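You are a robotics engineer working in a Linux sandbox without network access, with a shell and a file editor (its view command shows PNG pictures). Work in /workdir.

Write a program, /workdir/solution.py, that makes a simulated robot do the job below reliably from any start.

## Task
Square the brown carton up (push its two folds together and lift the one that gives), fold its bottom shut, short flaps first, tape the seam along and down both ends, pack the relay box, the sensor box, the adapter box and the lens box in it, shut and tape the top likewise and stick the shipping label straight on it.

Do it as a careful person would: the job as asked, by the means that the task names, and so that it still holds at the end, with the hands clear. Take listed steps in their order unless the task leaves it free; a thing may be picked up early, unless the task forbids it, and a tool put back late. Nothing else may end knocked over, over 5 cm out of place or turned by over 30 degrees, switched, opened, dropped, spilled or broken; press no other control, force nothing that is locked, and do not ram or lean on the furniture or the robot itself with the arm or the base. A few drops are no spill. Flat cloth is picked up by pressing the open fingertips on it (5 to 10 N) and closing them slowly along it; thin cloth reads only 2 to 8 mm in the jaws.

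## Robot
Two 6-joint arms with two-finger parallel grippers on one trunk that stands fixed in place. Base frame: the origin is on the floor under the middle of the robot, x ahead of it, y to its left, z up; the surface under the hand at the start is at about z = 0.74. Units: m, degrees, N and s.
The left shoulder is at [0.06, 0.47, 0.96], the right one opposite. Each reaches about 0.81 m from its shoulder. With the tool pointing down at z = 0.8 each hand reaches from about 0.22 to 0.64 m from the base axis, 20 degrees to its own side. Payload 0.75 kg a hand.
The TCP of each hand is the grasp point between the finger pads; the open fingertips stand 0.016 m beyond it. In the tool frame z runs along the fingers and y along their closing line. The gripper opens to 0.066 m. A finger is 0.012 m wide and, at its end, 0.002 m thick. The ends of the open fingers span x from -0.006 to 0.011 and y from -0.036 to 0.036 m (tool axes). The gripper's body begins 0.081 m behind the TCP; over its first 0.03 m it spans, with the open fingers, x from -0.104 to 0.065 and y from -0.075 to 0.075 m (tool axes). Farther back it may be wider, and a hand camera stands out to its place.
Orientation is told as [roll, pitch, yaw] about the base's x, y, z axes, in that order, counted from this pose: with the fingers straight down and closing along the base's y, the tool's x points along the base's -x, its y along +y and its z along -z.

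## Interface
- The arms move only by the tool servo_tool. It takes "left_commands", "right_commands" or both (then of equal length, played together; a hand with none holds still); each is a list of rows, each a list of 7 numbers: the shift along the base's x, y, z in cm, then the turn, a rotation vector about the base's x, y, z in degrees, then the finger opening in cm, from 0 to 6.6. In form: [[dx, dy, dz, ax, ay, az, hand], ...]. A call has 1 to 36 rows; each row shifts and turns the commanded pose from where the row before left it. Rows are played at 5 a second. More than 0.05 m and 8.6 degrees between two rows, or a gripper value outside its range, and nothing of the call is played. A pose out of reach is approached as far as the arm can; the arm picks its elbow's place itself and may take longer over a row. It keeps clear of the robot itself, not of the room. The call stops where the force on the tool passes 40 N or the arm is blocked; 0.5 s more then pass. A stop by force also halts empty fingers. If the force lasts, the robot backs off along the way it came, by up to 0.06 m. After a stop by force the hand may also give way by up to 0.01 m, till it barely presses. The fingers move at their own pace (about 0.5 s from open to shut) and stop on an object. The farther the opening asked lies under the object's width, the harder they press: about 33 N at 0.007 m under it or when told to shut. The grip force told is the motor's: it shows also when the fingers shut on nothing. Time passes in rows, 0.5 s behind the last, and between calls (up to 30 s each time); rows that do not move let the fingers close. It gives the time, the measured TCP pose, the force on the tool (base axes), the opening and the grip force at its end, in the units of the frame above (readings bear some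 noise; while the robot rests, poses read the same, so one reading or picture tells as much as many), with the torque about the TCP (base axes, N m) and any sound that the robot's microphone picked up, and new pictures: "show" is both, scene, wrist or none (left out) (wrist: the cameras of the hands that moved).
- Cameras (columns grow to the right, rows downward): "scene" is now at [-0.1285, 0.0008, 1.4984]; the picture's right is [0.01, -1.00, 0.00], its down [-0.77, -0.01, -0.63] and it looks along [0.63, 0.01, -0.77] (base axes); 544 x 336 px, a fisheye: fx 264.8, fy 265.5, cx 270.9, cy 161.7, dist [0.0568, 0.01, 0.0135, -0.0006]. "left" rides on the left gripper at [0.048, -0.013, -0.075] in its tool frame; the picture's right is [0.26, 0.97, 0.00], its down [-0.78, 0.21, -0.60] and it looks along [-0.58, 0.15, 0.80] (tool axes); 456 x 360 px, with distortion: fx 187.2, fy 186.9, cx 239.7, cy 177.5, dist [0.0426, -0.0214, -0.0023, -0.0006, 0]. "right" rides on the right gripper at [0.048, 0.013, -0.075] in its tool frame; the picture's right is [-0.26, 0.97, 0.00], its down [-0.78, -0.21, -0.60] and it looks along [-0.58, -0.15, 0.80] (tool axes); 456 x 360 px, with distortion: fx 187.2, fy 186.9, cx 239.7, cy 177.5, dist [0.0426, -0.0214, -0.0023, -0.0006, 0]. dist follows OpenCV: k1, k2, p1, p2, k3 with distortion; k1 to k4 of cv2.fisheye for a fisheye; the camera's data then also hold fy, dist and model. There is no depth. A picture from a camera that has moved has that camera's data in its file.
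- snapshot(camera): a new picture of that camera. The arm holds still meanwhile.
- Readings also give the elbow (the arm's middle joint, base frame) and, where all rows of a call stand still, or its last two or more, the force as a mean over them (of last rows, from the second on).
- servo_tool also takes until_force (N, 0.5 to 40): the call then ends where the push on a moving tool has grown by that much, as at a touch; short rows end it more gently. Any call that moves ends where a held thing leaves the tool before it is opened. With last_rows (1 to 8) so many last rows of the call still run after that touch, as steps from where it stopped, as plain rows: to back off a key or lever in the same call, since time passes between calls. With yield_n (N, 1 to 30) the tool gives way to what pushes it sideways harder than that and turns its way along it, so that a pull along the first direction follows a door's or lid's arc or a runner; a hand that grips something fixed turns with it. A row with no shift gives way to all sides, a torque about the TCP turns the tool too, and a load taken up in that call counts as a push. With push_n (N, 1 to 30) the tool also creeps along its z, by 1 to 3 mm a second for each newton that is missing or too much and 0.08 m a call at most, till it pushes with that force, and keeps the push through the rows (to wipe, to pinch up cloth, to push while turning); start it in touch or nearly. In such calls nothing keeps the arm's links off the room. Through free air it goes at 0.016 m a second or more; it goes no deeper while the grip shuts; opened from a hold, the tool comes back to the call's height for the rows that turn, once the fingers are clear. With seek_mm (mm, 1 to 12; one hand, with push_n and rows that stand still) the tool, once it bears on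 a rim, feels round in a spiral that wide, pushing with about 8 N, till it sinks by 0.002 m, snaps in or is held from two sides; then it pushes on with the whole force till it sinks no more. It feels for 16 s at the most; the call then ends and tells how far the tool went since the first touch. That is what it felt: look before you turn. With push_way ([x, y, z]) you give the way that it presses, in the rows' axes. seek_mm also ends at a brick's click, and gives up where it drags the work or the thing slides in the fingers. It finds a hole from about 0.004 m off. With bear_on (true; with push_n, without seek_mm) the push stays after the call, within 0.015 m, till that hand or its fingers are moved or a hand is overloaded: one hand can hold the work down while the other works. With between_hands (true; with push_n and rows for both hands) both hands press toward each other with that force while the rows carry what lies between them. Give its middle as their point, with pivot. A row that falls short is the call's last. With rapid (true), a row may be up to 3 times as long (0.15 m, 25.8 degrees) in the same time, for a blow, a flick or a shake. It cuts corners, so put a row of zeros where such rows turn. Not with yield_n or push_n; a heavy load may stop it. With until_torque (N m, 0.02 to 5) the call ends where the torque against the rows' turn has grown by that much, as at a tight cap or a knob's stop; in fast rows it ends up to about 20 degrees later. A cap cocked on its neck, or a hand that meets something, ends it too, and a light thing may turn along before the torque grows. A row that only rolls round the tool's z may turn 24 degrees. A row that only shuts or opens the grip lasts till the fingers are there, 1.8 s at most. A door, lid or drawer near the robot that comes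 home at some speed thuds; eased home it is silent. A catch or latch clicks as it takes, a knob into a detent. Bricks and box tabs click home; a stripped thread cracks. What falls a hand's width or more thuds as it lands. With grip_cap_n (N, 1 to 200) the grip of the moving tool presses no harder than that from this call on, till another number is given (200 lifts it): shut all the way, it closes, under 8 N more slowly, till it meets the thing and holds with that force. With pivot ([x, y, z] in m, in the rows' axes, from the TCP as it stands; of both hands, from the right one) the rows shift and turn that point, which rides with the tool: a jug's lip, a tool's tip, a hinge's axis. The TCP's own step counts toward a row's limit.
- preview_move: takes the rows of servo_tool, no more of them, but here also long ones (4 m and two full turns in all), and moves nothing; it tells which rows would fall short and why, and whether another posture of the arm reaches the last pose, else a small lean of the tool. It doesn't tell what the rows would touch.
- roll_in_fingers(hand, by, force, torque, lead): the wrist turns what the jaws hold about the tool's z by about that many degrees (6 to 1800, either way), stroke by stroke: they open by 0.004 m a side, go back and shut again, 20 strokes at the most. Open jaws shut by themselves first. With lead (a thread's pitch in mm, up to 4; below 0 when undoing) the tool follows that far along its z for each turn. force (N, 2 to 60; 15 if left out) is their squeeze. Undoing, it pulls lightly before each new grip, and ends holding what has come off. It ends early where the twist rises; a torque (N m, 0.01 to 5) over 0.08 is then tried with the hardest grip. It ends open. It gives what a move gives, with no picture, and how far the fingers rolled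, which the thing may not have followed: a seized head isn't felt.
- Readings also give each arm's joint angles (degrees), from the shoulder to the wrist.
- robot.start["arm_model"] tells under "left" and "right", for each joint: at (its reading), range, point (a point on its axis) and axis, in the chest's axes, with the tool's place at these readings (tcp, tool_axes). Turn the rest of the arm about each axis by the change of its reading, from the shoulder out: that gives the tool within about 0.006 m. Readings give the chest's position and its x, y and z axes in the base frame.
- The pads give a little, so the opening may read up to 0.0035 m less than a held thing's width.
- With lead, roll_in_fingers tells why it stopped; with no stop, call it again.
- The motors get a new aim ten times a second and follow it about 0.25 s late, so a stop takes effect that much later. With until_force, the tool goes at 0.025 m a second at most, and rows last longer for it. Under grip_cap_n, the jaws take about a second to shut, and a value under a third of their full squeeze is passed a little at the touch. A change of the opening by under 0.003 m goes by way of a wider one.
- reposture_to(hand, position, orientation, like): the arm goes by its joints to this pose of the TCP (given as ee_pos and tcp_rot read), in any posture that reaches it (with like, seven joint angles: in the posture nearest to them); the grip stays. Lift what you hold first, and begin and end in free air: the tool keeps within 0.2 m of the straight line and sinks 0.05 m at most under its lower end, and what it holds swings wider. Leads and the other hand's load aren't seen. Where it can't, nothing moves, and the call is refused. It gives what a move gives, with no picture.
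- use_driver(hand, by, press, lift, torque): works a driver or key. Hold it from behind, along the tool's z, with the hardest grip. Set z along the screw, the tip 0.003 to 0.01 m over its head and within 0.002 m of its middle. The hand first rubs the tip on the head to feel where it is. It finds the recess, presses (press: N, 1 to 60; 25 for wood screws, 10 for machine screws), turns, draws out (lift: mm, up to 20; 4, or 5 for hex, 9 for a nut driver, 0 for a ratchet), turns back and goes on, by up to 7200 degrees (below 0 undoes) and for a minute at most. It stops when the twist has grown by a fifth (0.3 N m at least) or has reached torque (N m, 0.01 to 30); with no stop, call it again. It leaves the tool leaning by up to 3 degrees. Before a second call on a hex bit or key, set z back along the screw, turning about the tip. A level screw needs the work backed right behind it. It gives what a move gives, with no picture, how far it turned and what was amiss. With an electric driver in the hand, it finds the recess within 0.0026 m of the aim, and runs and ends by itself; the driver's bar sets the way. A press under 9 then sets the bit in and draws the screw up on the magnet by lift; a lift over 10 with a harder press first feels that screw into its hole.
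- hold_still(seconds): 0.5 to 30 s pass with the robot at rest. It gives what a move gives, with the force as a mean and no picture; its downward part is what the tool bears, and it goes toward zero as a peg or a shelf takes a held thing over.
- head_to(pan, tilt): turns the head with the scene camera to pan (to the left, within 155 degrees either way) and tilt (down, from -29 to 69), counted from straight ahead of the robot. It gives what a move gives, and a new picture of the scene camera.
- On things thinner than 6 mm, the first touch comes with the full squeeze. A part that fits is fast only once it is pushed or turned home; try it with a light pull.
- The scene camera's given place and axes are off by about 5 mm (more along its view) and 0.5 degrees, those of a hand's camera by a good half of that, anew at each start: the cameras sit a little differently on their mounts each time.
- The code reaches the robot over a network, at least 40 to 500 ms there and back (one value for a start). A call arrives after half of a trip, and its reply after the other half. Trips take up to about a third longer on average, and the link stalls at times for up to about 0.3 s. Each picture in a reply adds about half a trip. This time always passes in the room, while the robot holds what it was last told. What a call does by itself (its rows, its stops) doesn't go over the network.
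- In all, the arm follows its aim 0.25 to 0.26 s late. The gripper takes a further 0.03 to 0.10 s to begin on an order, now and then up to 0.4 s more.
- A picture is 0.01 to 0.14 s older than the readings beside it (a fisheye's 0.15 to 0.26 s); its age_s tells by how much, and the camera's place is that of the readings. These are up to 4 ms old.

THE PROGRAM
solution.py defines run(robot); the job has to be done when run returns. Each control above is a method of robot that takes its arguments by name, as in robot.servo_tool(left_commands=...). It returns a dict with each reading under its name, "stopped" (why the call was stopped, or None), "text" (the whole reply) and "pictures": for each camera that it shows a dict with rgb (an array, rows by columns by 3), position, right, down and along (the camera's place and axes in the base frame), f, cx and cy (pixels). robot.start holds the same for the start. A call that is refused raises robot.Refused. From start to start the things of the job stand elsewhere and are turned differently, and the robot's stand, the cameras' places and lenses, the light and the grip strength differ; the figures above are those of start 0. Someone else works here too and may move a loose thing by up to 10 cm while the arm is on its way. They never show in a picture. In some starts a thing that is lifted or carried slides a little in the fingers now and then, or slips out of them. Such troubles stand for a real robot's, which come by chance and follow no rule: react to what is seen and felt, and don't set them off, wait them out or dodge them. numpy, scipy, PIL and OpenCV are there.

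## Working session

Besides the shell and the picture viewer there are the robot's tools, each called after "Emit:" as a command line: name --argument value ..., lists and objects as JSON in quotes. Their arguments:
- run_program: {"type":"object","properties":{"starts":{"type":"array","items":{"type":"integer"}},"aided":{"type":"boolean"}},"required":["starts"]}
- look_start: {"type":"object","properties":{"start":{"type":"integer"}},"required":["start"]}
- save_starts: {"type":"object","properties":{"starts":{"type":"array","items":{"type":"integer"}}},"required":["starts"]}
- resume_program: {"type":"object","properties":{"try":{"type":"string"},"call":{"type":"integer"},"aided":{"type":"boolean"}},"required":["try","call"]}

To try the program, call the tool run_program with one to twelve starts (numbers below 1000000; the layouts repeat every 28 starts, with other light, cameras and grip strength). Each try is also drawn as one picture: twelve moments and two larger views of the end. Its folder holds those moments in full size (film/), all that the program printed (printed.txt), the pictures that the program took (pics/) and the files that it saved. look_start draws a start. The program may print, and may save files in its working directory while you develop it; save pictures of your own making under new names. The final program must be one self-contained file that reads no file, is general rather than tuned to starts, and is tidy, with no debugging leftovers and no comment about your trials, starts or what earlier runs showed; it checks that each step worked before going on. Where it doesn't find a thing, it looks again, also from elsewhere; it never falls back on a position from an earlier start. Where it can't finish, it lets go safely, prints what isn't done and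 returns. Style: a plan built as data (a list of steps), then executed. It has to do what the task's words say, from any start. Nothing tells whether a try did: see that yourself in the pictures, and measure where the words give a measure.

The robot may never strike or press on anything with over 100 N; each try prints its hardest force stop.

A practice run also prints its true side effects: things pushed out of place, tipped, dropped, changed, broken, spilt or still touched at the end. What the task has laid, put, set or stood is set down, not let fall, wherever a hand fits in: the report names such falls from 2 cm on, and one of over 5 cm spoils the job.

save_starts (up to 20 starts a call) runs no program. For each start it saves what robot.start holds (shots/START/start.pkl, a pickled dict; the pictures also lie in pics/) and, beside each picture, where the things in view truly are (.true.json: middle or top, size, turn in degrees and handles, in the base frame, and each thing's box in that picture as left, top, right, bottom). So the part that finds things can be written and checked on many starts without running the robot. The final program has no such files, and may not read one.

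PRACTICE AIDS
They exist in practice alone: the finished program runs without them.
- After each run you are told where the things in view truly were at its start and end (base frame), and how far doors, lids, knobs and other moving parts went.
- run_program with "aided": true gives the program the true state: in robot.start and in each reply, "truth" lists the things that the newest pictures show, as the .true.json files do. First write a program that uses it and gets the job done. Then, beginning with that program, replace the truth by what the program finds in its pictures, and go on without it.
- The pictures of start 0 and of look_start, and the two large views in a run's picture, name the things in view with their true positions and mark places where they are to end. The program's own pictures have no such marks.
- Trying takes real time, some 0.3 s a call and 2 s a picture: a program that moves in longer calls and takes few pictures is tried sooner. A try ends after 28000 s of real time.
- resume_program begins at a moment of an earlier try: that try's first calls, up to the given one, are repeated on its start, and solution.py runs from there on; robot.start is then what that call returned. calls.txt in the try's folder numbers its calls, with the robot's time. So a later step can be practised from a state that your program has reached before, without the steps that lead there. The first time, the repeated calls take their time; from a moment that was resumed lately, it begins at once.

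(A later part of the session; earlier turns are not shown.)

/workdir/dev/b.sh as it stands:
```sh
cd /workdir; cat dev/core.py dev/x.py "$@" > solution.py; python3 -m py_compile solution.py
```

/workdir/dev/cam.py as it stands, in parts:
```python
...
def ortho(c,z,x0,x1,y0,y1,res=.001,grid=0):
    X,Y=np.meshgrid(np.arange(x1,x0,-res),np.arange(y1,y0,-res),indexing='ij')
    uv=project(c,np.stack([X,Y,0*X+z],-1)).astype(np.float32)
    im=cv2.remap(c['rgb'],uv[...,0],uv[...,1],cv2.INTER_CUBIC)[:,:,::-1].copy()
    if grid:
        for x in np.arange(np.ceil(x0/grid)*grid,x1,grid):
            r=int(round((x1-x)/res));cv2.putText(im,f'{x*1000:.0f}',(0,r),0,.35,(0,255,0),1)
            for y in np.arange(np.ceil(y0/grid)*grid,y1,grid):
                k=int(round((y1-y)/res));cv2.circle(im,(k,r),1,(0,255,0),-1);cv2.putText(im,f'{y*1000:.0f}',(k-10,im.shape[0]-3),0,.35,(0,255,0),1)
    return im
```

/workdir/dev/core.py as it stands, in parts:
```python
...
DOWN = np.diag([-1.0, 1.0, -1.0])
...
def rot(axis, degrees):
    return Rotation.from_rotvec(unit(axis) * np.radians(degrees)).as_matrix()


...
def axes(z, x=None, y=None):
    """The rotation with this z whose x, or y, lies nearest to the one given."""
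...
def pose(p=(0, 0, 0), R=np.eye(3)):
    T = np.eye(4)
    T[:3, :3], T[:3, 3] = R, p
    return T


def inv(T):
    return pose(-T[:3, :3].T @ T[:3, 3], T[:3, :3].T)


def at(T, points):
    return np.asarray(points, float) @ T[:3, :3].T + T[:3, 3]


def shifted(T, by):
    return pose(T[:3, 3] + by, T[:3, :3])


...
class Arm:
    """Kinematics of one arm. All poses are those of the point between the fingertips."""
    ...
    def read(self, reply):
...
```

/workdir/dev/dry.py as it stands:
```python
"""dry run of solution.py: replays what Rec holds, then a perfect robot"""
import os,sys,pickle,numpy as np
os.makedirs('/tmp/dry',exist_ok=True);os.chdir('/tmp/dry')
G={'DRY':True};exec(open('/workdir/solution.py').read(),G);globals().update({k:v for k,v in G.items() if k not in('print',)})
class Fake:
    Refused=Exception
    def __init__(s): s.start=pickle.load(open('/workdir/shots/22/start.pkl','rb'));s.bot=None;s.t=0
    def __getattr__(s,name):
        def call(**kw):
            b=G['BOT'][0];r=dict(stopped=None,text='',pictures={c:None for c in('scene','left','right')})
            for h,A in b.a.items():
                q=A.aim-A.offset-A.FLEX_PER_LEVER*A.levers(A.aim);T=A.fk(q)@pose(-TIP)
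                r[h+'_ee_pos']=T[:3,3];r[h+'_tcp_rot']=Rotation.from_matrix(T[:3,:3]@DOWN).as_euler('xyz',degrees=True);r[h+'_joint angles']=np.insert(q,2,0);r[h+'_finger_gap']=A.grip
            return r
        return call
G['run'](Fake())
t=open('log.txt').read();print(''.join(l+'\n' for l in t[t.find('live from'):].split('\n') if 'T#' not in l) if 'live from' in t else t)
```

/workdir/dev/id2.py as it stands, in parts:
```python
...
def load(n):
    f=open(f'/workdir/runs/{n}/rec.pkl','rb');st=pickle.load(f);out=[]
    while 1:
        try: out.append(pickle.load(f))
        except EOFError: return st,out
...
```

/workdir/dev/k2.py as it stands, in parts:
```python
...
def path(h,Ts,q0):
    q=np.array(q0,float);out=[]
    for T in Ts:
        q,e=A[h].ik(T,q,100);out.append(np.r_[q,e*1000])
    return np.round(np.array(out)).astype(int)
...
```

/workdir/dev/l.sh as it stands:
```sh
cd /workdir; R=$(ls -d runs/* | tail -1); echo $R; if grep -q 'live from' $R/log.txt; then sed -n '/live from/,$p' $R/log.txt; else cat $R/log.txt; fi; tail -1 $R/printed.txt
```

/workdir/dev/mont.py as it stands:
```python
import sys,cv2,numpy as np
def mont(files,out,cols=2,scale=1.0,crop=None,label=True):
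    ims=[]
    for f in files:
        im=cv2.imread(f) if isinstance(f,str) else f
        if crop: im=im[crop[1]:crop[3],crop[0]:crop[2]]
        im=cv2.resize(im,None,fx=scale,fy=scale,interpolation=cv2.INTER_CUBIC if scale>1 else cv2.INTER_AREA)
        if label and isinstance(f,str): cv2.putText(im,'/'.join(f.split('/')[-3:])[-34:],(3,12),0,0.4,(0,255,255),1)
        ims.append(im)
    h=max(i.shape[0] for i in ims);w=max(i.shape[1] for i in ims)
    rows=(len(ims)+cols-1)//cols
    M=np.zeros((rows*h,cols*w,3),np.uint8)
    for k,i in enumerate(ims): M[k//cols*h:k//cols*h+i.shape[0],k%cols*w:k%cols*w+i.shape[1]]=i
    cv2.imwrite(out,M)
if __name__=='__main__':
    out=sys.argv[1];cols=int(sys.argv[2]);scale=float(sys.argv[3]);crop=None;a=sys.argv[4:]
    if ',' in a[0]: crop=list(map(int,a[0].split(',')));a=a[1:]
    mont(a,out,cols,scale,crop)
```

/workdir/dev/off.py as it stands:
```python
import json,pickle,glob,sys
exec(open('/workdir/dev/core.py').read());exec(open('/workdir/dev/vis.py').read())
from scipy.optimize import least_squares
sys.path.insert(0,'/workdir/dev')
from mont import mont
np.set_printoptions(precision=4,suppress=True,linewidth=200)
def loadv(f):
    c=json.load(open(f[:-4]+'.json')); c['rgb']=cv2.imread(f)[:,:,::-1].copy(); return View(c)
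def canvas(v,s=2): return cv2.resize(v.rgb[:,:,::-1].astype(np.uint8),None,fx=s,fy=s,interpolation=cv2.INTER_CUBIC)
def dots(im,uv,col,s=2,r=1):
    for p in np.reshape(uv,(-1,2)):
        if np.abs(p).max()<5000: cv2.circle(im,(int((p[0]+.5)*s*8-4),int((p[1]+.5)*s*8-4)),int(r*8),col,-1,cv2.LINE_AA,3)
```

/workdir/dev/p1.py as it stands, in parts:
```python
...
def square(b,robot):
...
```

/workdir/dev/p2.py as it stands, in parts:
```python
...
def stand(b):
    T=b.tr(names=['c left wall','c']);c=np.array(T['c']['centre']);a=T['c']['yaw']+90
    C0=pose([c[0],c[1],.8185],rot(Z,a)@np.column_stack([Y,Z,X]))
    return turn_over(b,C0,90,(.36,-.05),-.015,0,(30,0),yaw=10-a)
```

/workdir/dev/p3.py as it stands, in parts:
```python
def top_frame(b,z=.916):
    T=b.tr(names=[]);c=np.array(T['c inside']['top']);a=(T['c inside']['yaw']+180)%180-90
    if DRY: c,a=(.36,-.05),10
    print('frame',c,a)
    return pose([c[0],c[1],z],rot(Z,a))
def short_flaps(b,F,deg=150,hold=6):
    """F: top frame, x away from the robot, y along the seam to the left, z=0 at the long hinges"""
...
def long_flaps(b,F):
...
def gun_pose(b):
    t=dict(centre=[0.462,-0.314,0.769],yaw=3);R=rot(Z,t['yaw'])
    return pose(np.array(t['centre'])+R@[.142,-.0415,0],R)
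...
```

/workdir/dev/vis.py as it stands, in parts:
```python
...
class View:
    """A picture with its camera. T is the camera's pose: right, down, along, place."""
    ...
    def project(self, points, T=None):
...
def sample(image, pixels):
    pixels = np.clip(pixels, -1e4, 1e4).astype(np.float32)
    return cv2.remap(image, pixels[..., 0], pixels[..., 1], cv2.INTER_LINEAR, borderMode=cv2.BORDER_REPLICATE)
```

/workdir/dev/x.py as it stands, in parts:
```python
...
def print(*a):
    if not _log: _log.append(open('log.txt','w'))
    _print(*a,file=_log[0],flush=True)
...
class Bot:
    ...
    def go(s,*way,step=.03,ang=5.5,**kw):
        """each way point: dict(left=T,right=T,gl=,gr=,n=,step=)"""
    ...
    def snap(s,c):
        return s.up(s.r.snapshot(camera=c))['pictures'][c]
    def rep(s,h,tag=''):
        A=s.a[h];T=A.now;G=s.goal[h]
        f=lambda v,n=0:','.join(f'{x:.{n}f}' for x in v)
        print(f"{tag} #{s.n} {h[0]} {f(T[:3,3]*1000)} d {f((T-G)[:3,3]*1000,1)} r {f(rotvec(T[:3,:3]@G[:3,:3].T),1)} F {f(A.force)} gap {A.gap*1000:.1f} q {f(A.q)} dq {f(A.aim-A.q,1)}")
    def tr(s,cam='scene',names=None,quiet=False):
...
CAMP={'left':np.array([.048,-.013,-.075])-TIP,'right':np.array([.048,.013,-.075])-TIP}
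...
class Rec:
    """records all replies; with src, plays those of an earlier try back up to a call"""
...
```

```bash
cd /workdir && python3 -c "
import json
for t in json.load(open('shots/22/pics/000_scene.true.json'))['things']: print(t)
"; cat dev/cal2.py | head -120
```

```text
{'name': 'brown carton', 'centre': [0.41, 0.03, 0.742], 'size': [0.21, 0.101, 0.004], 'yaw': -90.0, 'tilt': 0, 'foot_top_z': [0.74, 0.743]}
{'name': 'relay box', 'centre': [0.47, 0.22, 0.755], 'size': [0.1, 0.056, 0.03], 'yaw': 3.0, 'tilt': 0, 'foot_top_z': [0.74, 0.77], 'box': [154, 180, 173, 210]}
{'name': 'brown carton inside', 'top': [0.365, 0.03, 0.818], 'size': [0.198, 0.138], 'yaw': -90.0}
{'name': 'sensor box', 'centre': [0.335, 0.22, 0.756], 'size': [0.095, 0.05, 0.032], 'yaw': -2.0, 'tilt': 0, 'foot_top_z': [0.74, 0.772], 'box': [154, 211, 173, 244]}
{'name': 'adapter box', 'centre': [0.605, 0.08, 0.757], 'size': [0.075, 0.054, 0.034], 'yaw': -86.0, 'tilt': 0, 'foot_top_z': [0.74, 0.774], 'box': [186, 150, 209, 170]}
{'name': 'lens box', 'centre': [0.595, 0.21, 0.762], 'size': [0.06, 0.048, 0.045], 'yaw': -5.0, 'tilt': 0, 'foot_top_z': [0.74, 0.785], 'box': [157, 157, 173, 178]}
{'name': 'shipping label', 'centre': [0.635, -0.115, 0.815], 'size': [0.076, 0.114, 0.0], 'yaw': -90.0, 'tilt': 0, 'foot_top_z': [0.814, 0.816]}
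{'name': 'brown carton back bottom flap', 'centre': [0.321, -0.12, 0.751], 'handles': [[0.291, -0.154, 0.751]], 'moves': 'turns', 'axis': [0.0, -1.0, 0.0], 'pivot': [0.359, -0.12, 0.751], 'now': 0.0, 'shut_open': [90.0, 0.0], 'box': [232, 194, 297, 227]}
{'name': 'brown carton back wall', 'centre': [0.41, -0.12, 0.751], 'moves': 'turns', 'axis': [-1.0, 0.0, 0.0], 'pivot': [0.41, -0.225, 0.749], 'now': 178.0, 'shut_open': [90.0, 0.0], 'box': [226, 173, 291, 209]}
{'name': 'brown carton front bottom flap', 'centre': [0.321, 0.03, 0.742], 'handles': [[0.291, 0.064, 0.742]], 'moves': 'turns', 'axis': [0.0, 1.0, 0.0], 'pivot': [0.359, 0.03, 0.742], 'now': 0.0, 'shut_open': [90.0, 0.0], 'box': [191, 208, 254, 240]}
{'name': 'brown carton left bottom flap', 'centre': [0.325, 0.06, 0.748], 'handles': [[0.295, 0.036, 0.749]], 'moves': 'turns', 'axis': [0.0, -1.0, 0.03], 'pivot': [0.363, 0.06, 0.748], 'now': 0.0, 'shut_open': [90.0, 0.0], 'box': [189, 206, 235, 237]}
{'name': 'brown carton back top flap', 'centre': [0.499, -0.12, 0.751], 'handles': [[0.529, -0.12, 0.751]], 'moves': 'turns', 'axis': [0.0, 1.0, 0.0], 'pivot': [0.461, -0.12, 0.751], 'now': 0.0, 'shut_open': [90.0, 0.0], 'box': [224, 158, 282, 184]}
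{'name': 'brown carton left wall', 'centre': [0.41, 0.06, 0.748], 'moves': 'turns', 'axis': [-1.0, 0.0, 0.0], 'pivot': [0.41, -0.015, 0.749], 'now': 2.0, 'shut_open': [90.0, 0.0], 'box': [186, 185, 232, 218]}
{'name': 'brown carton front top flap', 'centre': [0.499, 0.03, 0.742], 'handles': [[0.529, 0.03, 0.742]], 'moves': 'turns', 'axis': [0.0, -1.0, 0.0], 'pivot': [0.461, 0.03, 0.742], 'now': 0.0, 'shut_open': [90.0, 0.0]}
{'name': 'brown carton left top flap', 'centre': [0.495, 0.06, 0.748], 'handles': [[0.525, 0.06, 0.748]], 'moves': 'turns', 'axis': [0.0, 1.0, -0.03], 'pivot': [0.457, 0.06, 0.748], 'now': 0.0, 'shut_open': [90.0, 0.0], 'box': [186, 170, 227, 194]}
{'name': 'red tape gun', 'centre': [0.459, -0.313, 0.769], 'size': [0.307, 0.125, 0.058], 'yaw': 5.0, 'tilt': 0, 'foot_top_z': [0.74, 0.798], 'handles': [[0.367, -0.338, 0.769]], 'box': [285, 130, 332, 198]}
exec(open('/workdir/dev/off.py').read())
out=pickle.load(open('dev/cal1.pkl','rb'));sets=[]
for d in out:
  log,model,chest=pickle.load(open(d+'/log.pkl','rb'))
  for h in HANDS:
    st=pickle.load(open('shots/18/start.pkl','rb'));st['arm_model']=model;st['chest position']=chest;A=Arm(h,st)
    obs=[]
    for l,f,(P,E,n,e) in out[d]:
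        if l['h']!=h: continue
        k=np.abs(e)<1;P,E,n=P[k][::2],E[k][::2],n[k][::2];v=loadv(f)
        side=np.where(P[:,0]<.2836,np.where(P[:,2]<.745,0,1),np.where(P[:,0]>.5364,np.where(P[:,2]<.745,2,3),np.where(P[:,1]>0,4,5)))
        obs.append((l,v,P,E,n,side,A.levers(l['q']),inv(A.fk(l['q']))@v.T))
    sets.append((d,h,A,obs))
W=np.array([-X,-X,X,X,Y,-Y])
def res1(s,x,g):
    d,h,A,obs=s;r=[]
    for l,v,P,E,n,side,lev,M in obs:
        T=A.fk(l['q']+x[:6]+np.r_[0,g[:4],0]*lev)@M@pose(x[6:9]/1000,from_rotvec(x[9:12]))
        r.append(np.sum((v.project(P+W[side]*g[4:10][side,None]/1000+Z*g[10]/1000,T)-E)*n,1))
    return np.r_[np.concatenate(r),x/np.r_[[3]*6,[2]*3,[.3]*3]]
def f(y): return np.r_[np.concatenate([res1(s,y[11+12*i:23+12*i],y[:11]) for i,s in enumerate(sets)]),y[:11]/np.r_[[3]*4,[2]*6,1]]
r=least_squares(f,np.zeros(59),loss='soft_l1',f_scale=.5,max_nfev=15);y=r.x
print('flex',y[:4].round(2),'outline',y[4:11].round(1))
for i,s in enumerate(sets):
    x=y[11+12*i:23+12*i];print(s[0],s[1],x.round(2),np.sqrt(np.mean(res1(s,x,y[:11])[:-12]**2)).round(2))
A=sets[2][2];q=np.array([40,36,100,20,36,25.])
for i,o in((2,[-.2,-1.0,0,.1,.4,0]),(3,[0,-.7,.7,-1.7,.1,-2.1])):
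    A=sets[i][2];q=A.ik(pose([.4,.15 if i==2 else -.24,.745],DOWN),q)[0];lev=A.levers(q)
    print((A.fk(q+y[11+12*i:17+12*i]+np.r_[0,y[:4],0]*lev)-A.fk(q+o+A.FLEX_PER_LEVER*lev))[:3,3]*1000)
```

View /workdir/view/a.png

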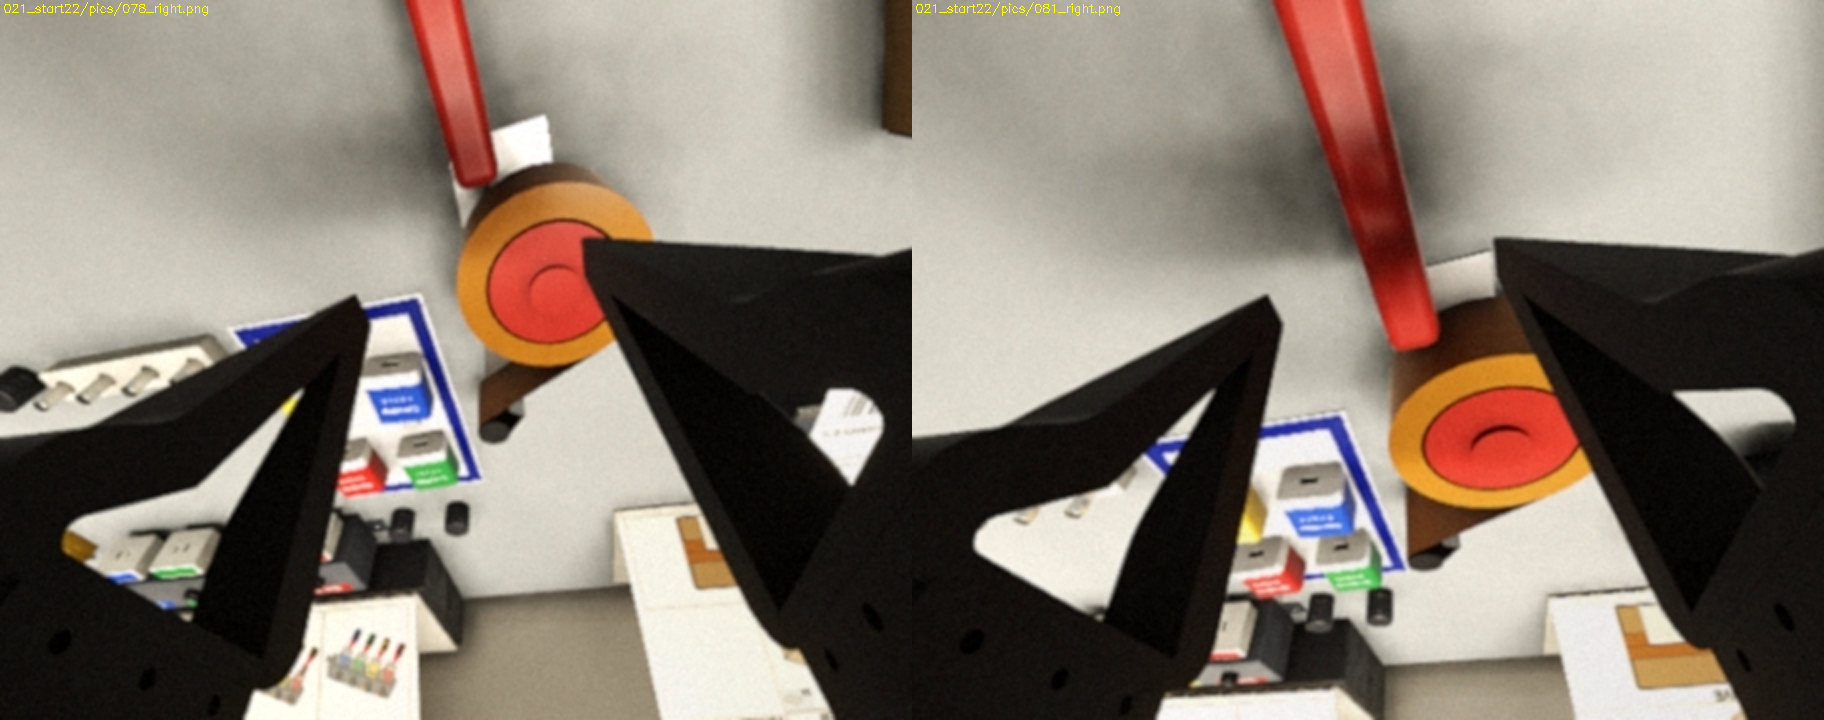

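```bash
cd /workdir && cat > dev/g1.py <<'E'
exec(open('/workdir/dev/off.py').read())
OFFS={'left':[.05,0.1,-.24,.1,.4,.1],'right':[.16,0,.26,-1.73,.18,-2.04]}
def recs(run):
    f=open(f'/workdir/runs/{run}/rec.pkl','rb');out=[]
    while True:
        try: out.append(pickle.load(f))
        except EOFError: return out
def trueview(st,r,h):
    A=Arm(h,st);A.offset=np.array(OFFS[h]);s=dict(st);s.update(r);A.read(s)
    v=View(r['pictures'][h]);v.T=A.now@inv(A.reading)@v.T;return v
def ortho(v,F,xr,yr,z=0,res=.0005):
    xs=np.arange(xr[1],xr[0],-res);ys=np.arange(yr[1],yr[0],-res)
    P=np.stack(np.broadcast_arrays(xs[:,None],ys[None,:],z),-1)
    im=sample(v.rgb,v.project(at(F,P)))[:,:,::-1].astype(np.uint8).copy()
    for x in np.arange(np.ceil(xr[0]/.02)*.02,xr[1],.02):
        r=int((xr[1]-x)/res);cv2.line(im,(0,r),(im.shape[1],r),(0,255,0),1);cv2.putText(im,f'{x*1000:.0f}',(0,r),0,.35,(255,0,0))
    for y in np.arange(np.ceil(yr[0]/.02)*.02,yr[1],.02):
        c=int((yr[1]-y)/res);cv2.line(im,(c,0),(c,im.shape[0]),(0,255,0),1);cv2.putText(im,f'{y*1000:.0f}',(c,10),0,.35,(255,0,0))
    return im
if __name__=='__main__':
    R=recs('021_start22');st=R[0]
    vs=[trueview(st,r,'right') for n,k,r in R[1:] if n=='snapshot' and k['camera']=='right']
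    Rr=rot(Z,3);G=pose(np.array([0.462,-0.314,0])+Rr@[.142,-.0415,0],Rr)
    mont([ortho(v,G,(-.31,.03),(-.04,.13),z) for z in(.781,.798) for v in vs],'view/a.png',4)
    print([t for t in R[-1][2].get('truth',[]) if 'gun' in t['name']])
E
python3 dev/g1.py
```

```text
[{'name': 'red tape gun', 'centre': [0.462, -0.314, 0.769], 'size': [0.307, 0.125, 0.058], 'yaw': 3.0, 'tilt': 0, 'foot_top_z': [0.74, 0.798], 'handles': [[0.37, -0.337, 0.769]]}]
```

View /workdir/view/a.png

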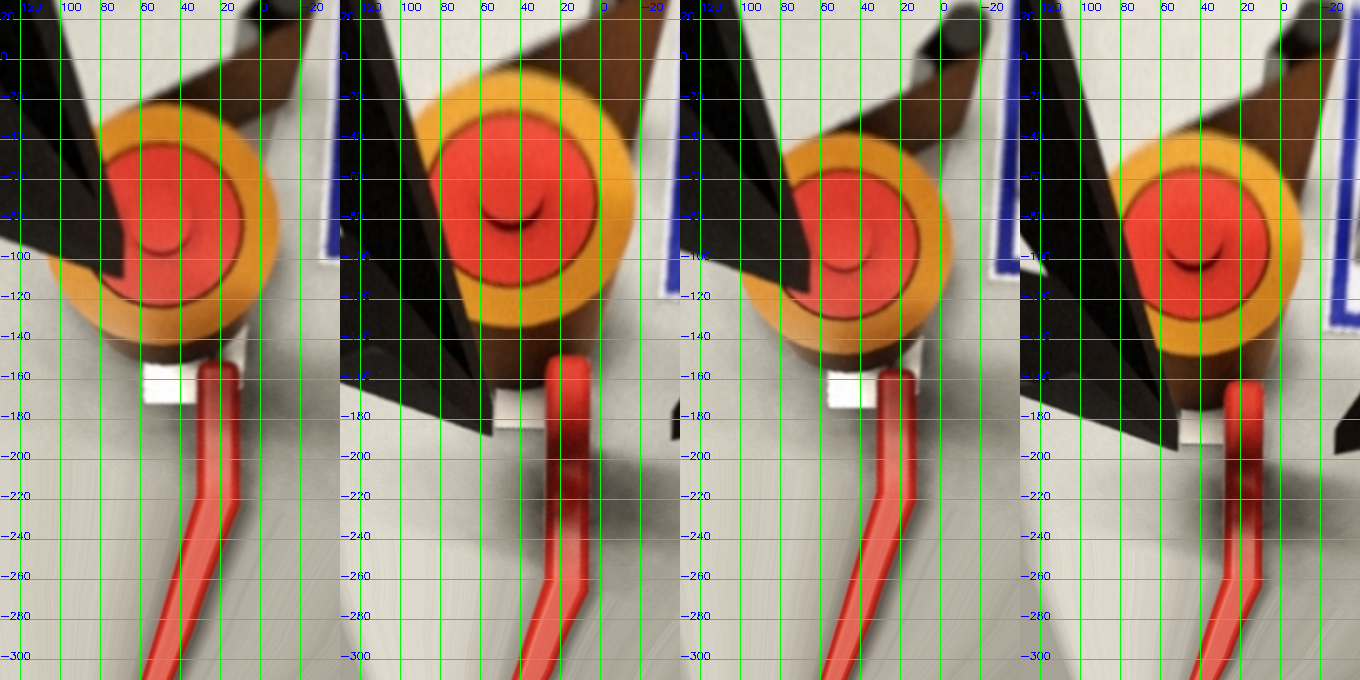

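```bash
cd /workdir && cat > dev/p4.py <<'E'
def gun_views(b):
    G=gun_pose(b)
    def V(eye,look,up=X):
        R=axes(np.array(look)-eye,x=-np.array(up,float))@rot(Y,25)
        b.go(dict(right=G@pose(np.array(eye)-R@CAMP['right'],R),gr=.066));b.snap('right')
    b.go(dict(right=G@pose([-.2,.02,.15],DOWN)))
    V(np.array([-.10,.04,.24]),[-.12,.03,0])
    V(np.array([-.04,.01,.15]),[-.01,.01,0])
    V(np.array([-.07,-.05,.15]),[-.01,.01,0])
    V(np.array([-.05,.09,.15]),[-.01,.01,0])
    V(np.array([-.2,.02,.2]),[-.22,.02,0])
    return G
def take_gun(b,G):
    H=G@pose([-.19,.021,-.012],DOWN)
    b.go(dict(right=shifted(H,Z*.08),gr=.06),dict(right=H,step=.02));b.rep('right');b.snap('right')
    b.go(dict(gr=0,n=4));b.rep('right');b.snap('right')
    b.go(dict(right=shifted(H,Z*.03),step=.01),dict(right=shifted(H,Z*.12),step=.02));b.rep('right');b.snap('right');b.tr(names=['gun'])
E
cat > dev/m.py <<'E'
def run(robot):
    robot=Rec(robot,'021_start22',55)
    b=Bot(robot)
    square(b,robot)
    C=stand(b)
    F=top_frame(b)
    short_flaps(b,F)
    long_flaps(b,F)
    G=gun_views(b)
    take_gun(b,G)
E
sh dev/b.sh dev/p[1234].py dev/m.py; python3 dev/dry.py; tail -8 runs/021_start22/calls.txt | cut -c1-150
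```

```text
live from here
  IK right call 63 way 0 0.0236 [ 23.  69.   9. -19. 115.  16.]
  IK right call 65 way 0 0.0705 [ 23.  69.   3. -22. 125.  11.]
  IK right call 67 way 0 0.2854 [ 19.  69.   3. -41. 125. -54.]
 #67 r 580,-441,962 d 165.3,-104.5,204.7 r -34.5,37.0,64.2 F -1,0,-8 gap 60.0 q 18,69,3,-51,125,-77 dq 0.0,0.0,-0.0,0.0,-0.0,0.0
 #69 r 580,-441,962 d 165.3,-104.5,204.7 r -34.5,37.0,64.2 F -1,0,-8 gap 0.0 q 18,69,3,-51,125,-77 dq 0.0,0.0,-0.0,0.0,-0.0,0.0
  IK right call 71 way 0 0.3967 [ 18.  69.   3. -50. 125. -77.]
 #71 r 581,-433,949 d 165.5,-96.1,72.5 r -31.6,32.8,60.6 F -1,0,-8 gap 0.0 q 18,69,3,-45,125,-70 dq 0.0,0.0,-0.0,0.0,-0.0,0.0


52 101.1 s snapshot
53 107.5 s servo_tool
54 109.0 s servo_tool
55 109.0 s snapshot
56 114.5 s servo_tool
57 114.5 s snapshot
58 115.7 s servo_tool
59 115.8 s snapshot
```

```bash
cd /workdir && sed -i 's/@rot(Y,25)/@rot(Y,15)/; s/\[-.10,.04,.24\]/[-.19,.04,.24]/; s/\[-.04,.01,.15\]/[-.07,.01,.15]/; s/\[-.07,-.05,.15\]/[-.08,-.05,.15]/; s/\[-.05,.09,.15\]/[-.08,.1,.15]/; s/\[-.2,.02,.2\]/[-.25,.02,.2]/' dev/p4.py; sh dev/b.sh dev/p[1234].py dev/m.py; python3 dev/dry.py
```

```text
live from here
 #67 r 415,-337,757 d -0.0,-0.0,-0.0 r -0.0,0.0,0.0 F -1,0,-8 gap 60.0 q 20,27,113,0,40,17 dq 0.0,0.0,-0.0,0.0,0.0,0.0
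 #69 r 415,-337,757 d -0.0,-0.0,-0.0 r -0.0,0.0,0.0 F -1,0,-8 gap 0.0 q 20,27,113,0,40,17 dq 0.0,0.0,-0.0,0.0,0.0,0.0
 #71 r 415,-337,877 d -0.0,-0.0,-0.0 r -0.0,-0.0,0.0 F -1,0,-8 gap 0.0 q 20,12,108,0,60,17 dq 0.0,0.0,-0.0,0.0,0.0,0.0
```

Emit:
resume_program --try "021_start22" --call 55 --aided true

```text
start 22: the program ran to its end; ended at 129 s after 18 calls; force stops 0; side effects: ship carton back bottom is still touched; ship carton front bottom is still touched; ship gun is still touched; picture: runs/022_start22/film.png
truly, at the start (base frame, m): brown carton middle [0.41, 0.03, 0.742], turned -90.0 degrees; relay box middle [0.47, 0.22, 0.755], turned 3.0 degrees; brown carton inside top [0.365, 0.03, 0.818], turned -90.0 degrees; sensor box middle [0.335, 0.22, 0.756], turned -2.0 degrees; adapter box middle [0.605, 0.08, 0.757], turned -86.0 degrees; lens box middle [0.595, 0.21, 0.762], turned -5.0 degrees; shipping label middle [0.635, -0.115, 0.815], turned -90.0 degrees; brown carton back bottom flap middle [0.321, -0.12, 0.751], turned to 0.0 degrees (shut 90.0, open 0.0); brown carton back wall middle [0.41, -0.12, 0.751], turned to 178.0 degrees (shut 90.0, open 0.0); brown carton front bottom flap middle [0.321, 0.03, 0.742], turned to 0.0 degrees (shut 90.0, open 0.0); brown carton left bottom flap middle [0.325, 0.06, 0.748], turned to 0.0 degrees (shut 90.0, open 0.0); brown carton back top flap middle [0.499, -0.12, 0.751], turned to 0.0 degrees (shut 90.0, open 0.0); brown carton left wall middle [0.41, 0.06, 0.748], turned to 2.0 degrees (shut 90.0, open 0.0); brown carton front top flap middle [0.499, 0.03, 0.742], turned to 0.0 degrees (shut 90.0, open 0.0); brown carton left top flap middle [0.495, 0.06, 0.748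], turned to 0.0 degrees (shut 90.0, open 0.0); red tape gun middle [0.459, -0.313, 0.769], turned 5.0 degrees
truly, at the end (base frame, m): brown carton middle [0.298, -0.055, 0.866], turned -76.0 degrees; relay box middle [0.47, 0.22, 0.755], turned 3.0 degrees; brown carton inside top [0.372, -0.036, 0.911], turned -76.0 degrees; sensor box middle [0.335, 0.22, 0.756], turned -2.0 degrees; adapter box middle [0.605, 0.08, 0.757], turned -86.0 degrees; lens box middle [0.595, 0.21, 0.762], turned -5.0 degrees; shipping label middle [0.635, -0.115, 0.815], turned -90.0 degrees; brown carton left bottom flap middle [0.356, 0.034, 0.913], turned to 90.0 degrees (shut 90.0, open 0.0); brown carton left wall middle [0.345, 0.071, 0.866], turned to 92.4 degrees (shut 90.0, open 0.0); red tape gun middle [0.457, -0.315, 0.854], turned 2.0 degrees; brown carton back bottom flap middle [0.408, -0.02, 0.917], turned to 90.3 degrees (shut 90.0, open 0.0); brown carton front bottom flap middle [0.335, -0.045, 0.917], turned to 90.3 degrees (shut 90.0, open 0.0); brown carton back wall middle [0.445, -0.011, 0.866], turned to 87.6 degrees (shut 90.0, open 0.0); brown carton right bottom flap middle [0.387, -0.1, 0.913], turned to 90.0 degrees (shut 90.0, open 0.0); brown carton left top flap middle [0.345, 0.071, 0.781], turned to -0.0 degrees (shut 90.0, open 0.0); brown carton back top flap middle [0.445, -0.011, 0.778], turned to 0.4 degrees (shut 90.0, open 0.0)
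truly, parts that move: brown carton back bottom flap turns from 90 (shut) to 0 (open) degrees: 0 at the start, 0 to 90.3 on the way, 90.3 at the end; brown carton back wall turns from 90 (shut) to 0 (open) degrees: 178 at the start, 87.6 to 178 on the way, 87.6 at the end; brown carton front bottom flap turns from 90 (shut) to 0 (open) degrees: 0 at the start, -0.8 to 90.3 on the way, 90.3 at the end; brown carton left bottom flap turns from 90 (shut) to 0 (open) degrees: 0 at the start, 0 to 109.1 on the way, 90 at the end; brown carton back top flap turns from 90 (shut) to 0 (open) degrees: 0 at the start, 0 to 2.1 on the way, 0.4 at the end; brown carton left wall turns from 90 (shut) to 0 (open) degrees: 2 at the start, 2 to 92.4 on the way, 92.4 at the end; brown carton front top flap turns from 90 (shut) to 0 (open) degrees: 0 at the start, 0 to 3.4 on the way, 2.8 at the end; brown carton left top flap turns from 90 (shut) to 0 (open) degrees: 0 at the start, 0 to 0 on the way, -0 at the end
```

```bash
cd /workdir && sh dev/l.sh; ls runs/022_start22/pics/*right.png; python3 dev/mont.py view/a.png 3 1.4 $(ls runs/022_start22/pics/*right.png | tail -8) $(ls runs/022_start22/pics/*scene.png | tail -1)
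```

```text
runs/022_start22
------- live from here
   T#55 c:[0.298, -0.054, 0.866] y-76 t90 bbF:90 btF:0 bw:88 fbF:90 lbF:90 ltF:-0 lw:92 rbF:90 rw:92
 #67 r 414,-337,757 d -1.6,-0.5,-0.3 r -0.0,0.2,0.5 F 3,2,4 gap 59.8 q 20,27,113,0,40,17 dq 0.0,0.0,-0.2,-0.1,-0.1,0.6
 #69 r 413,-338,755 d -1.8,-0.7,-1.7 r -0.1,0.1,0.2 F -0,-1,6 gap 21.8 q 20,27,113,-0,40,17 dq -0.0,-0.1,-0.3,0.1,0.2,0.1
 #71 r 413,-339,872 d -1.7,-1.6,-5.0 r -0.4,0.5,0.1 F -1,-2,-13 gap 21.8 q 20,13,108,-0,60,17 dq 0.0,-0.5,-0.3,0.2,0.2,-0.0
   T#73 red tape gun:[0.457, -0.315, 0.853] y2 t39
runs/022_start22/pics/082_right.png
runs/022_start22/pics/084_right.png
runs/022_start22/pics/086_right.png
runs/022_start22/pics/088_right.png
runs/022_start22/pics/091_right.png
runs/022_start22/pics/093_right.png
runs/022_start22/pics/095_right.png
runs/022_start22/pics/098_right.png
```

View /workdir/view/a.png

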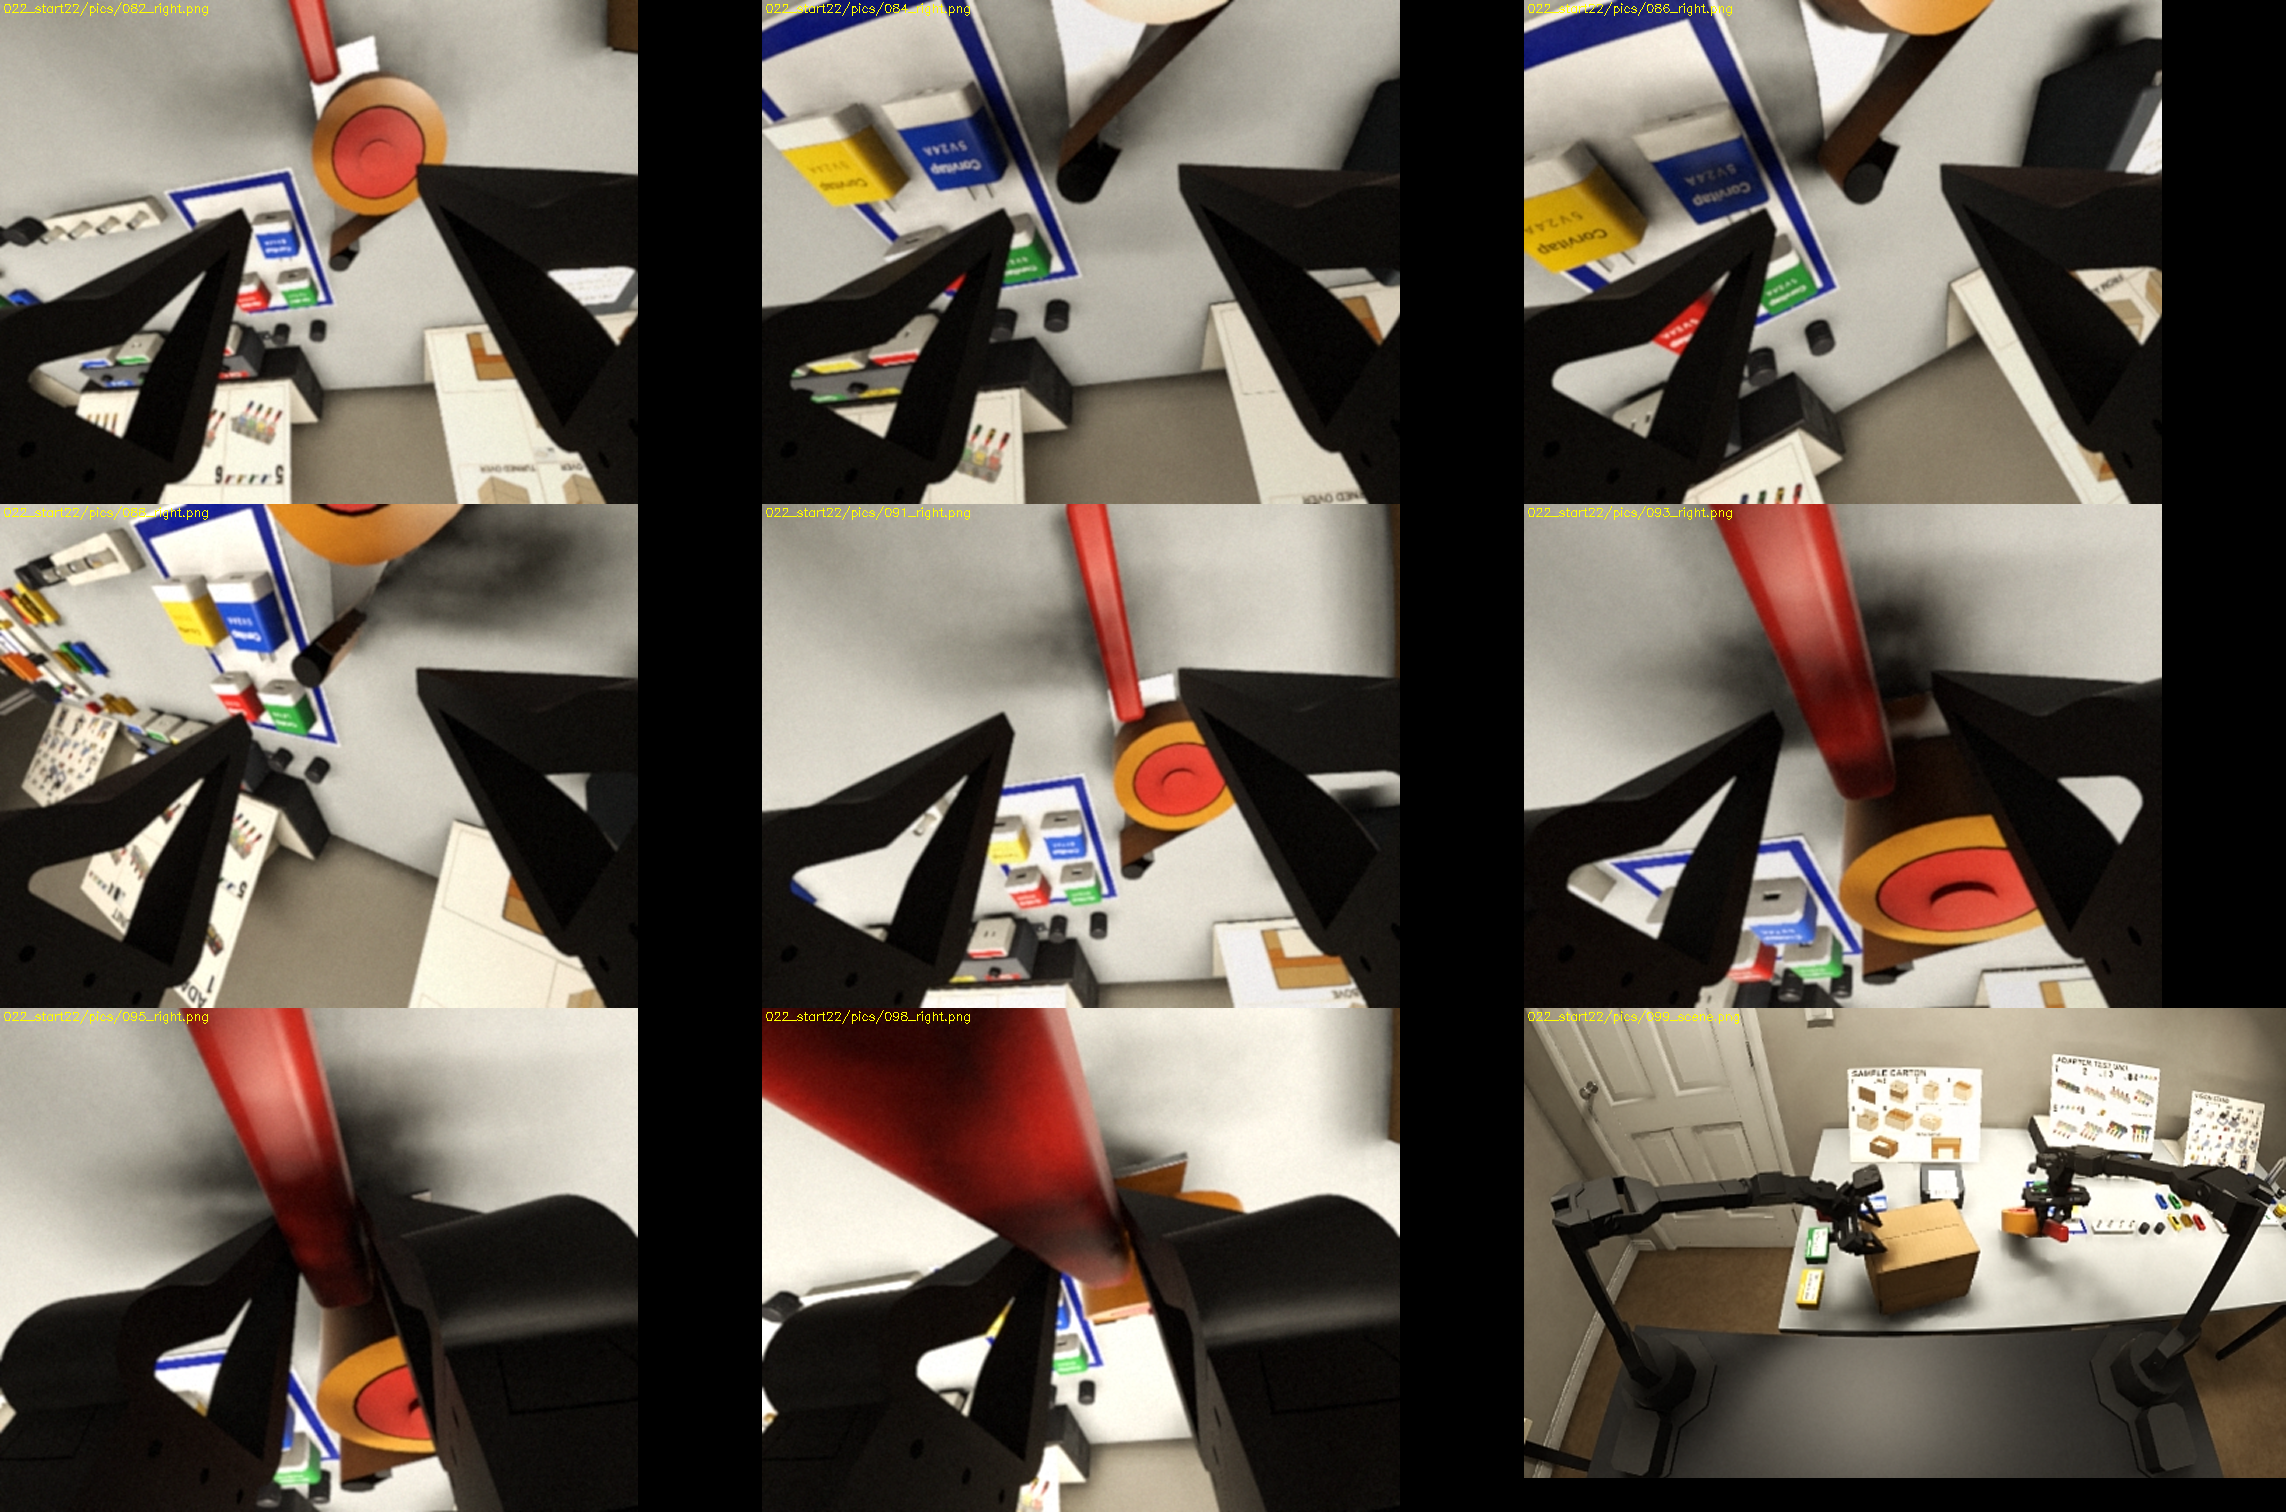

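```bash
cd /workdir
python3 - <<'E'
import cv2,numpy as np,sys
sys.path.insert(0,'dev')
from mont import mont
P='runs/022_start22/pics/'
def g(f,l,t,w,s,gam=.5):
    im=cv2.imread(P+f)[t:t+w,l:l+w];im=(255*(im/255.)**gam).astype(np.uint8);return cv2.resize(im,(s,s),interpolation=cv2.INTER_CUBIC)
mont([g('084_right.png',190,20,140,600),g('086_right.png',190,20,140,600),g('088_right.png',180,20,140,600),g('099_scene.png',325,95,100,600,.8),g('082_right.png',190,10,200,600,.8),g('093_right.png',150,100,260,600,.6)],'view/a.png',3)
E
```

```text
(no output)
```

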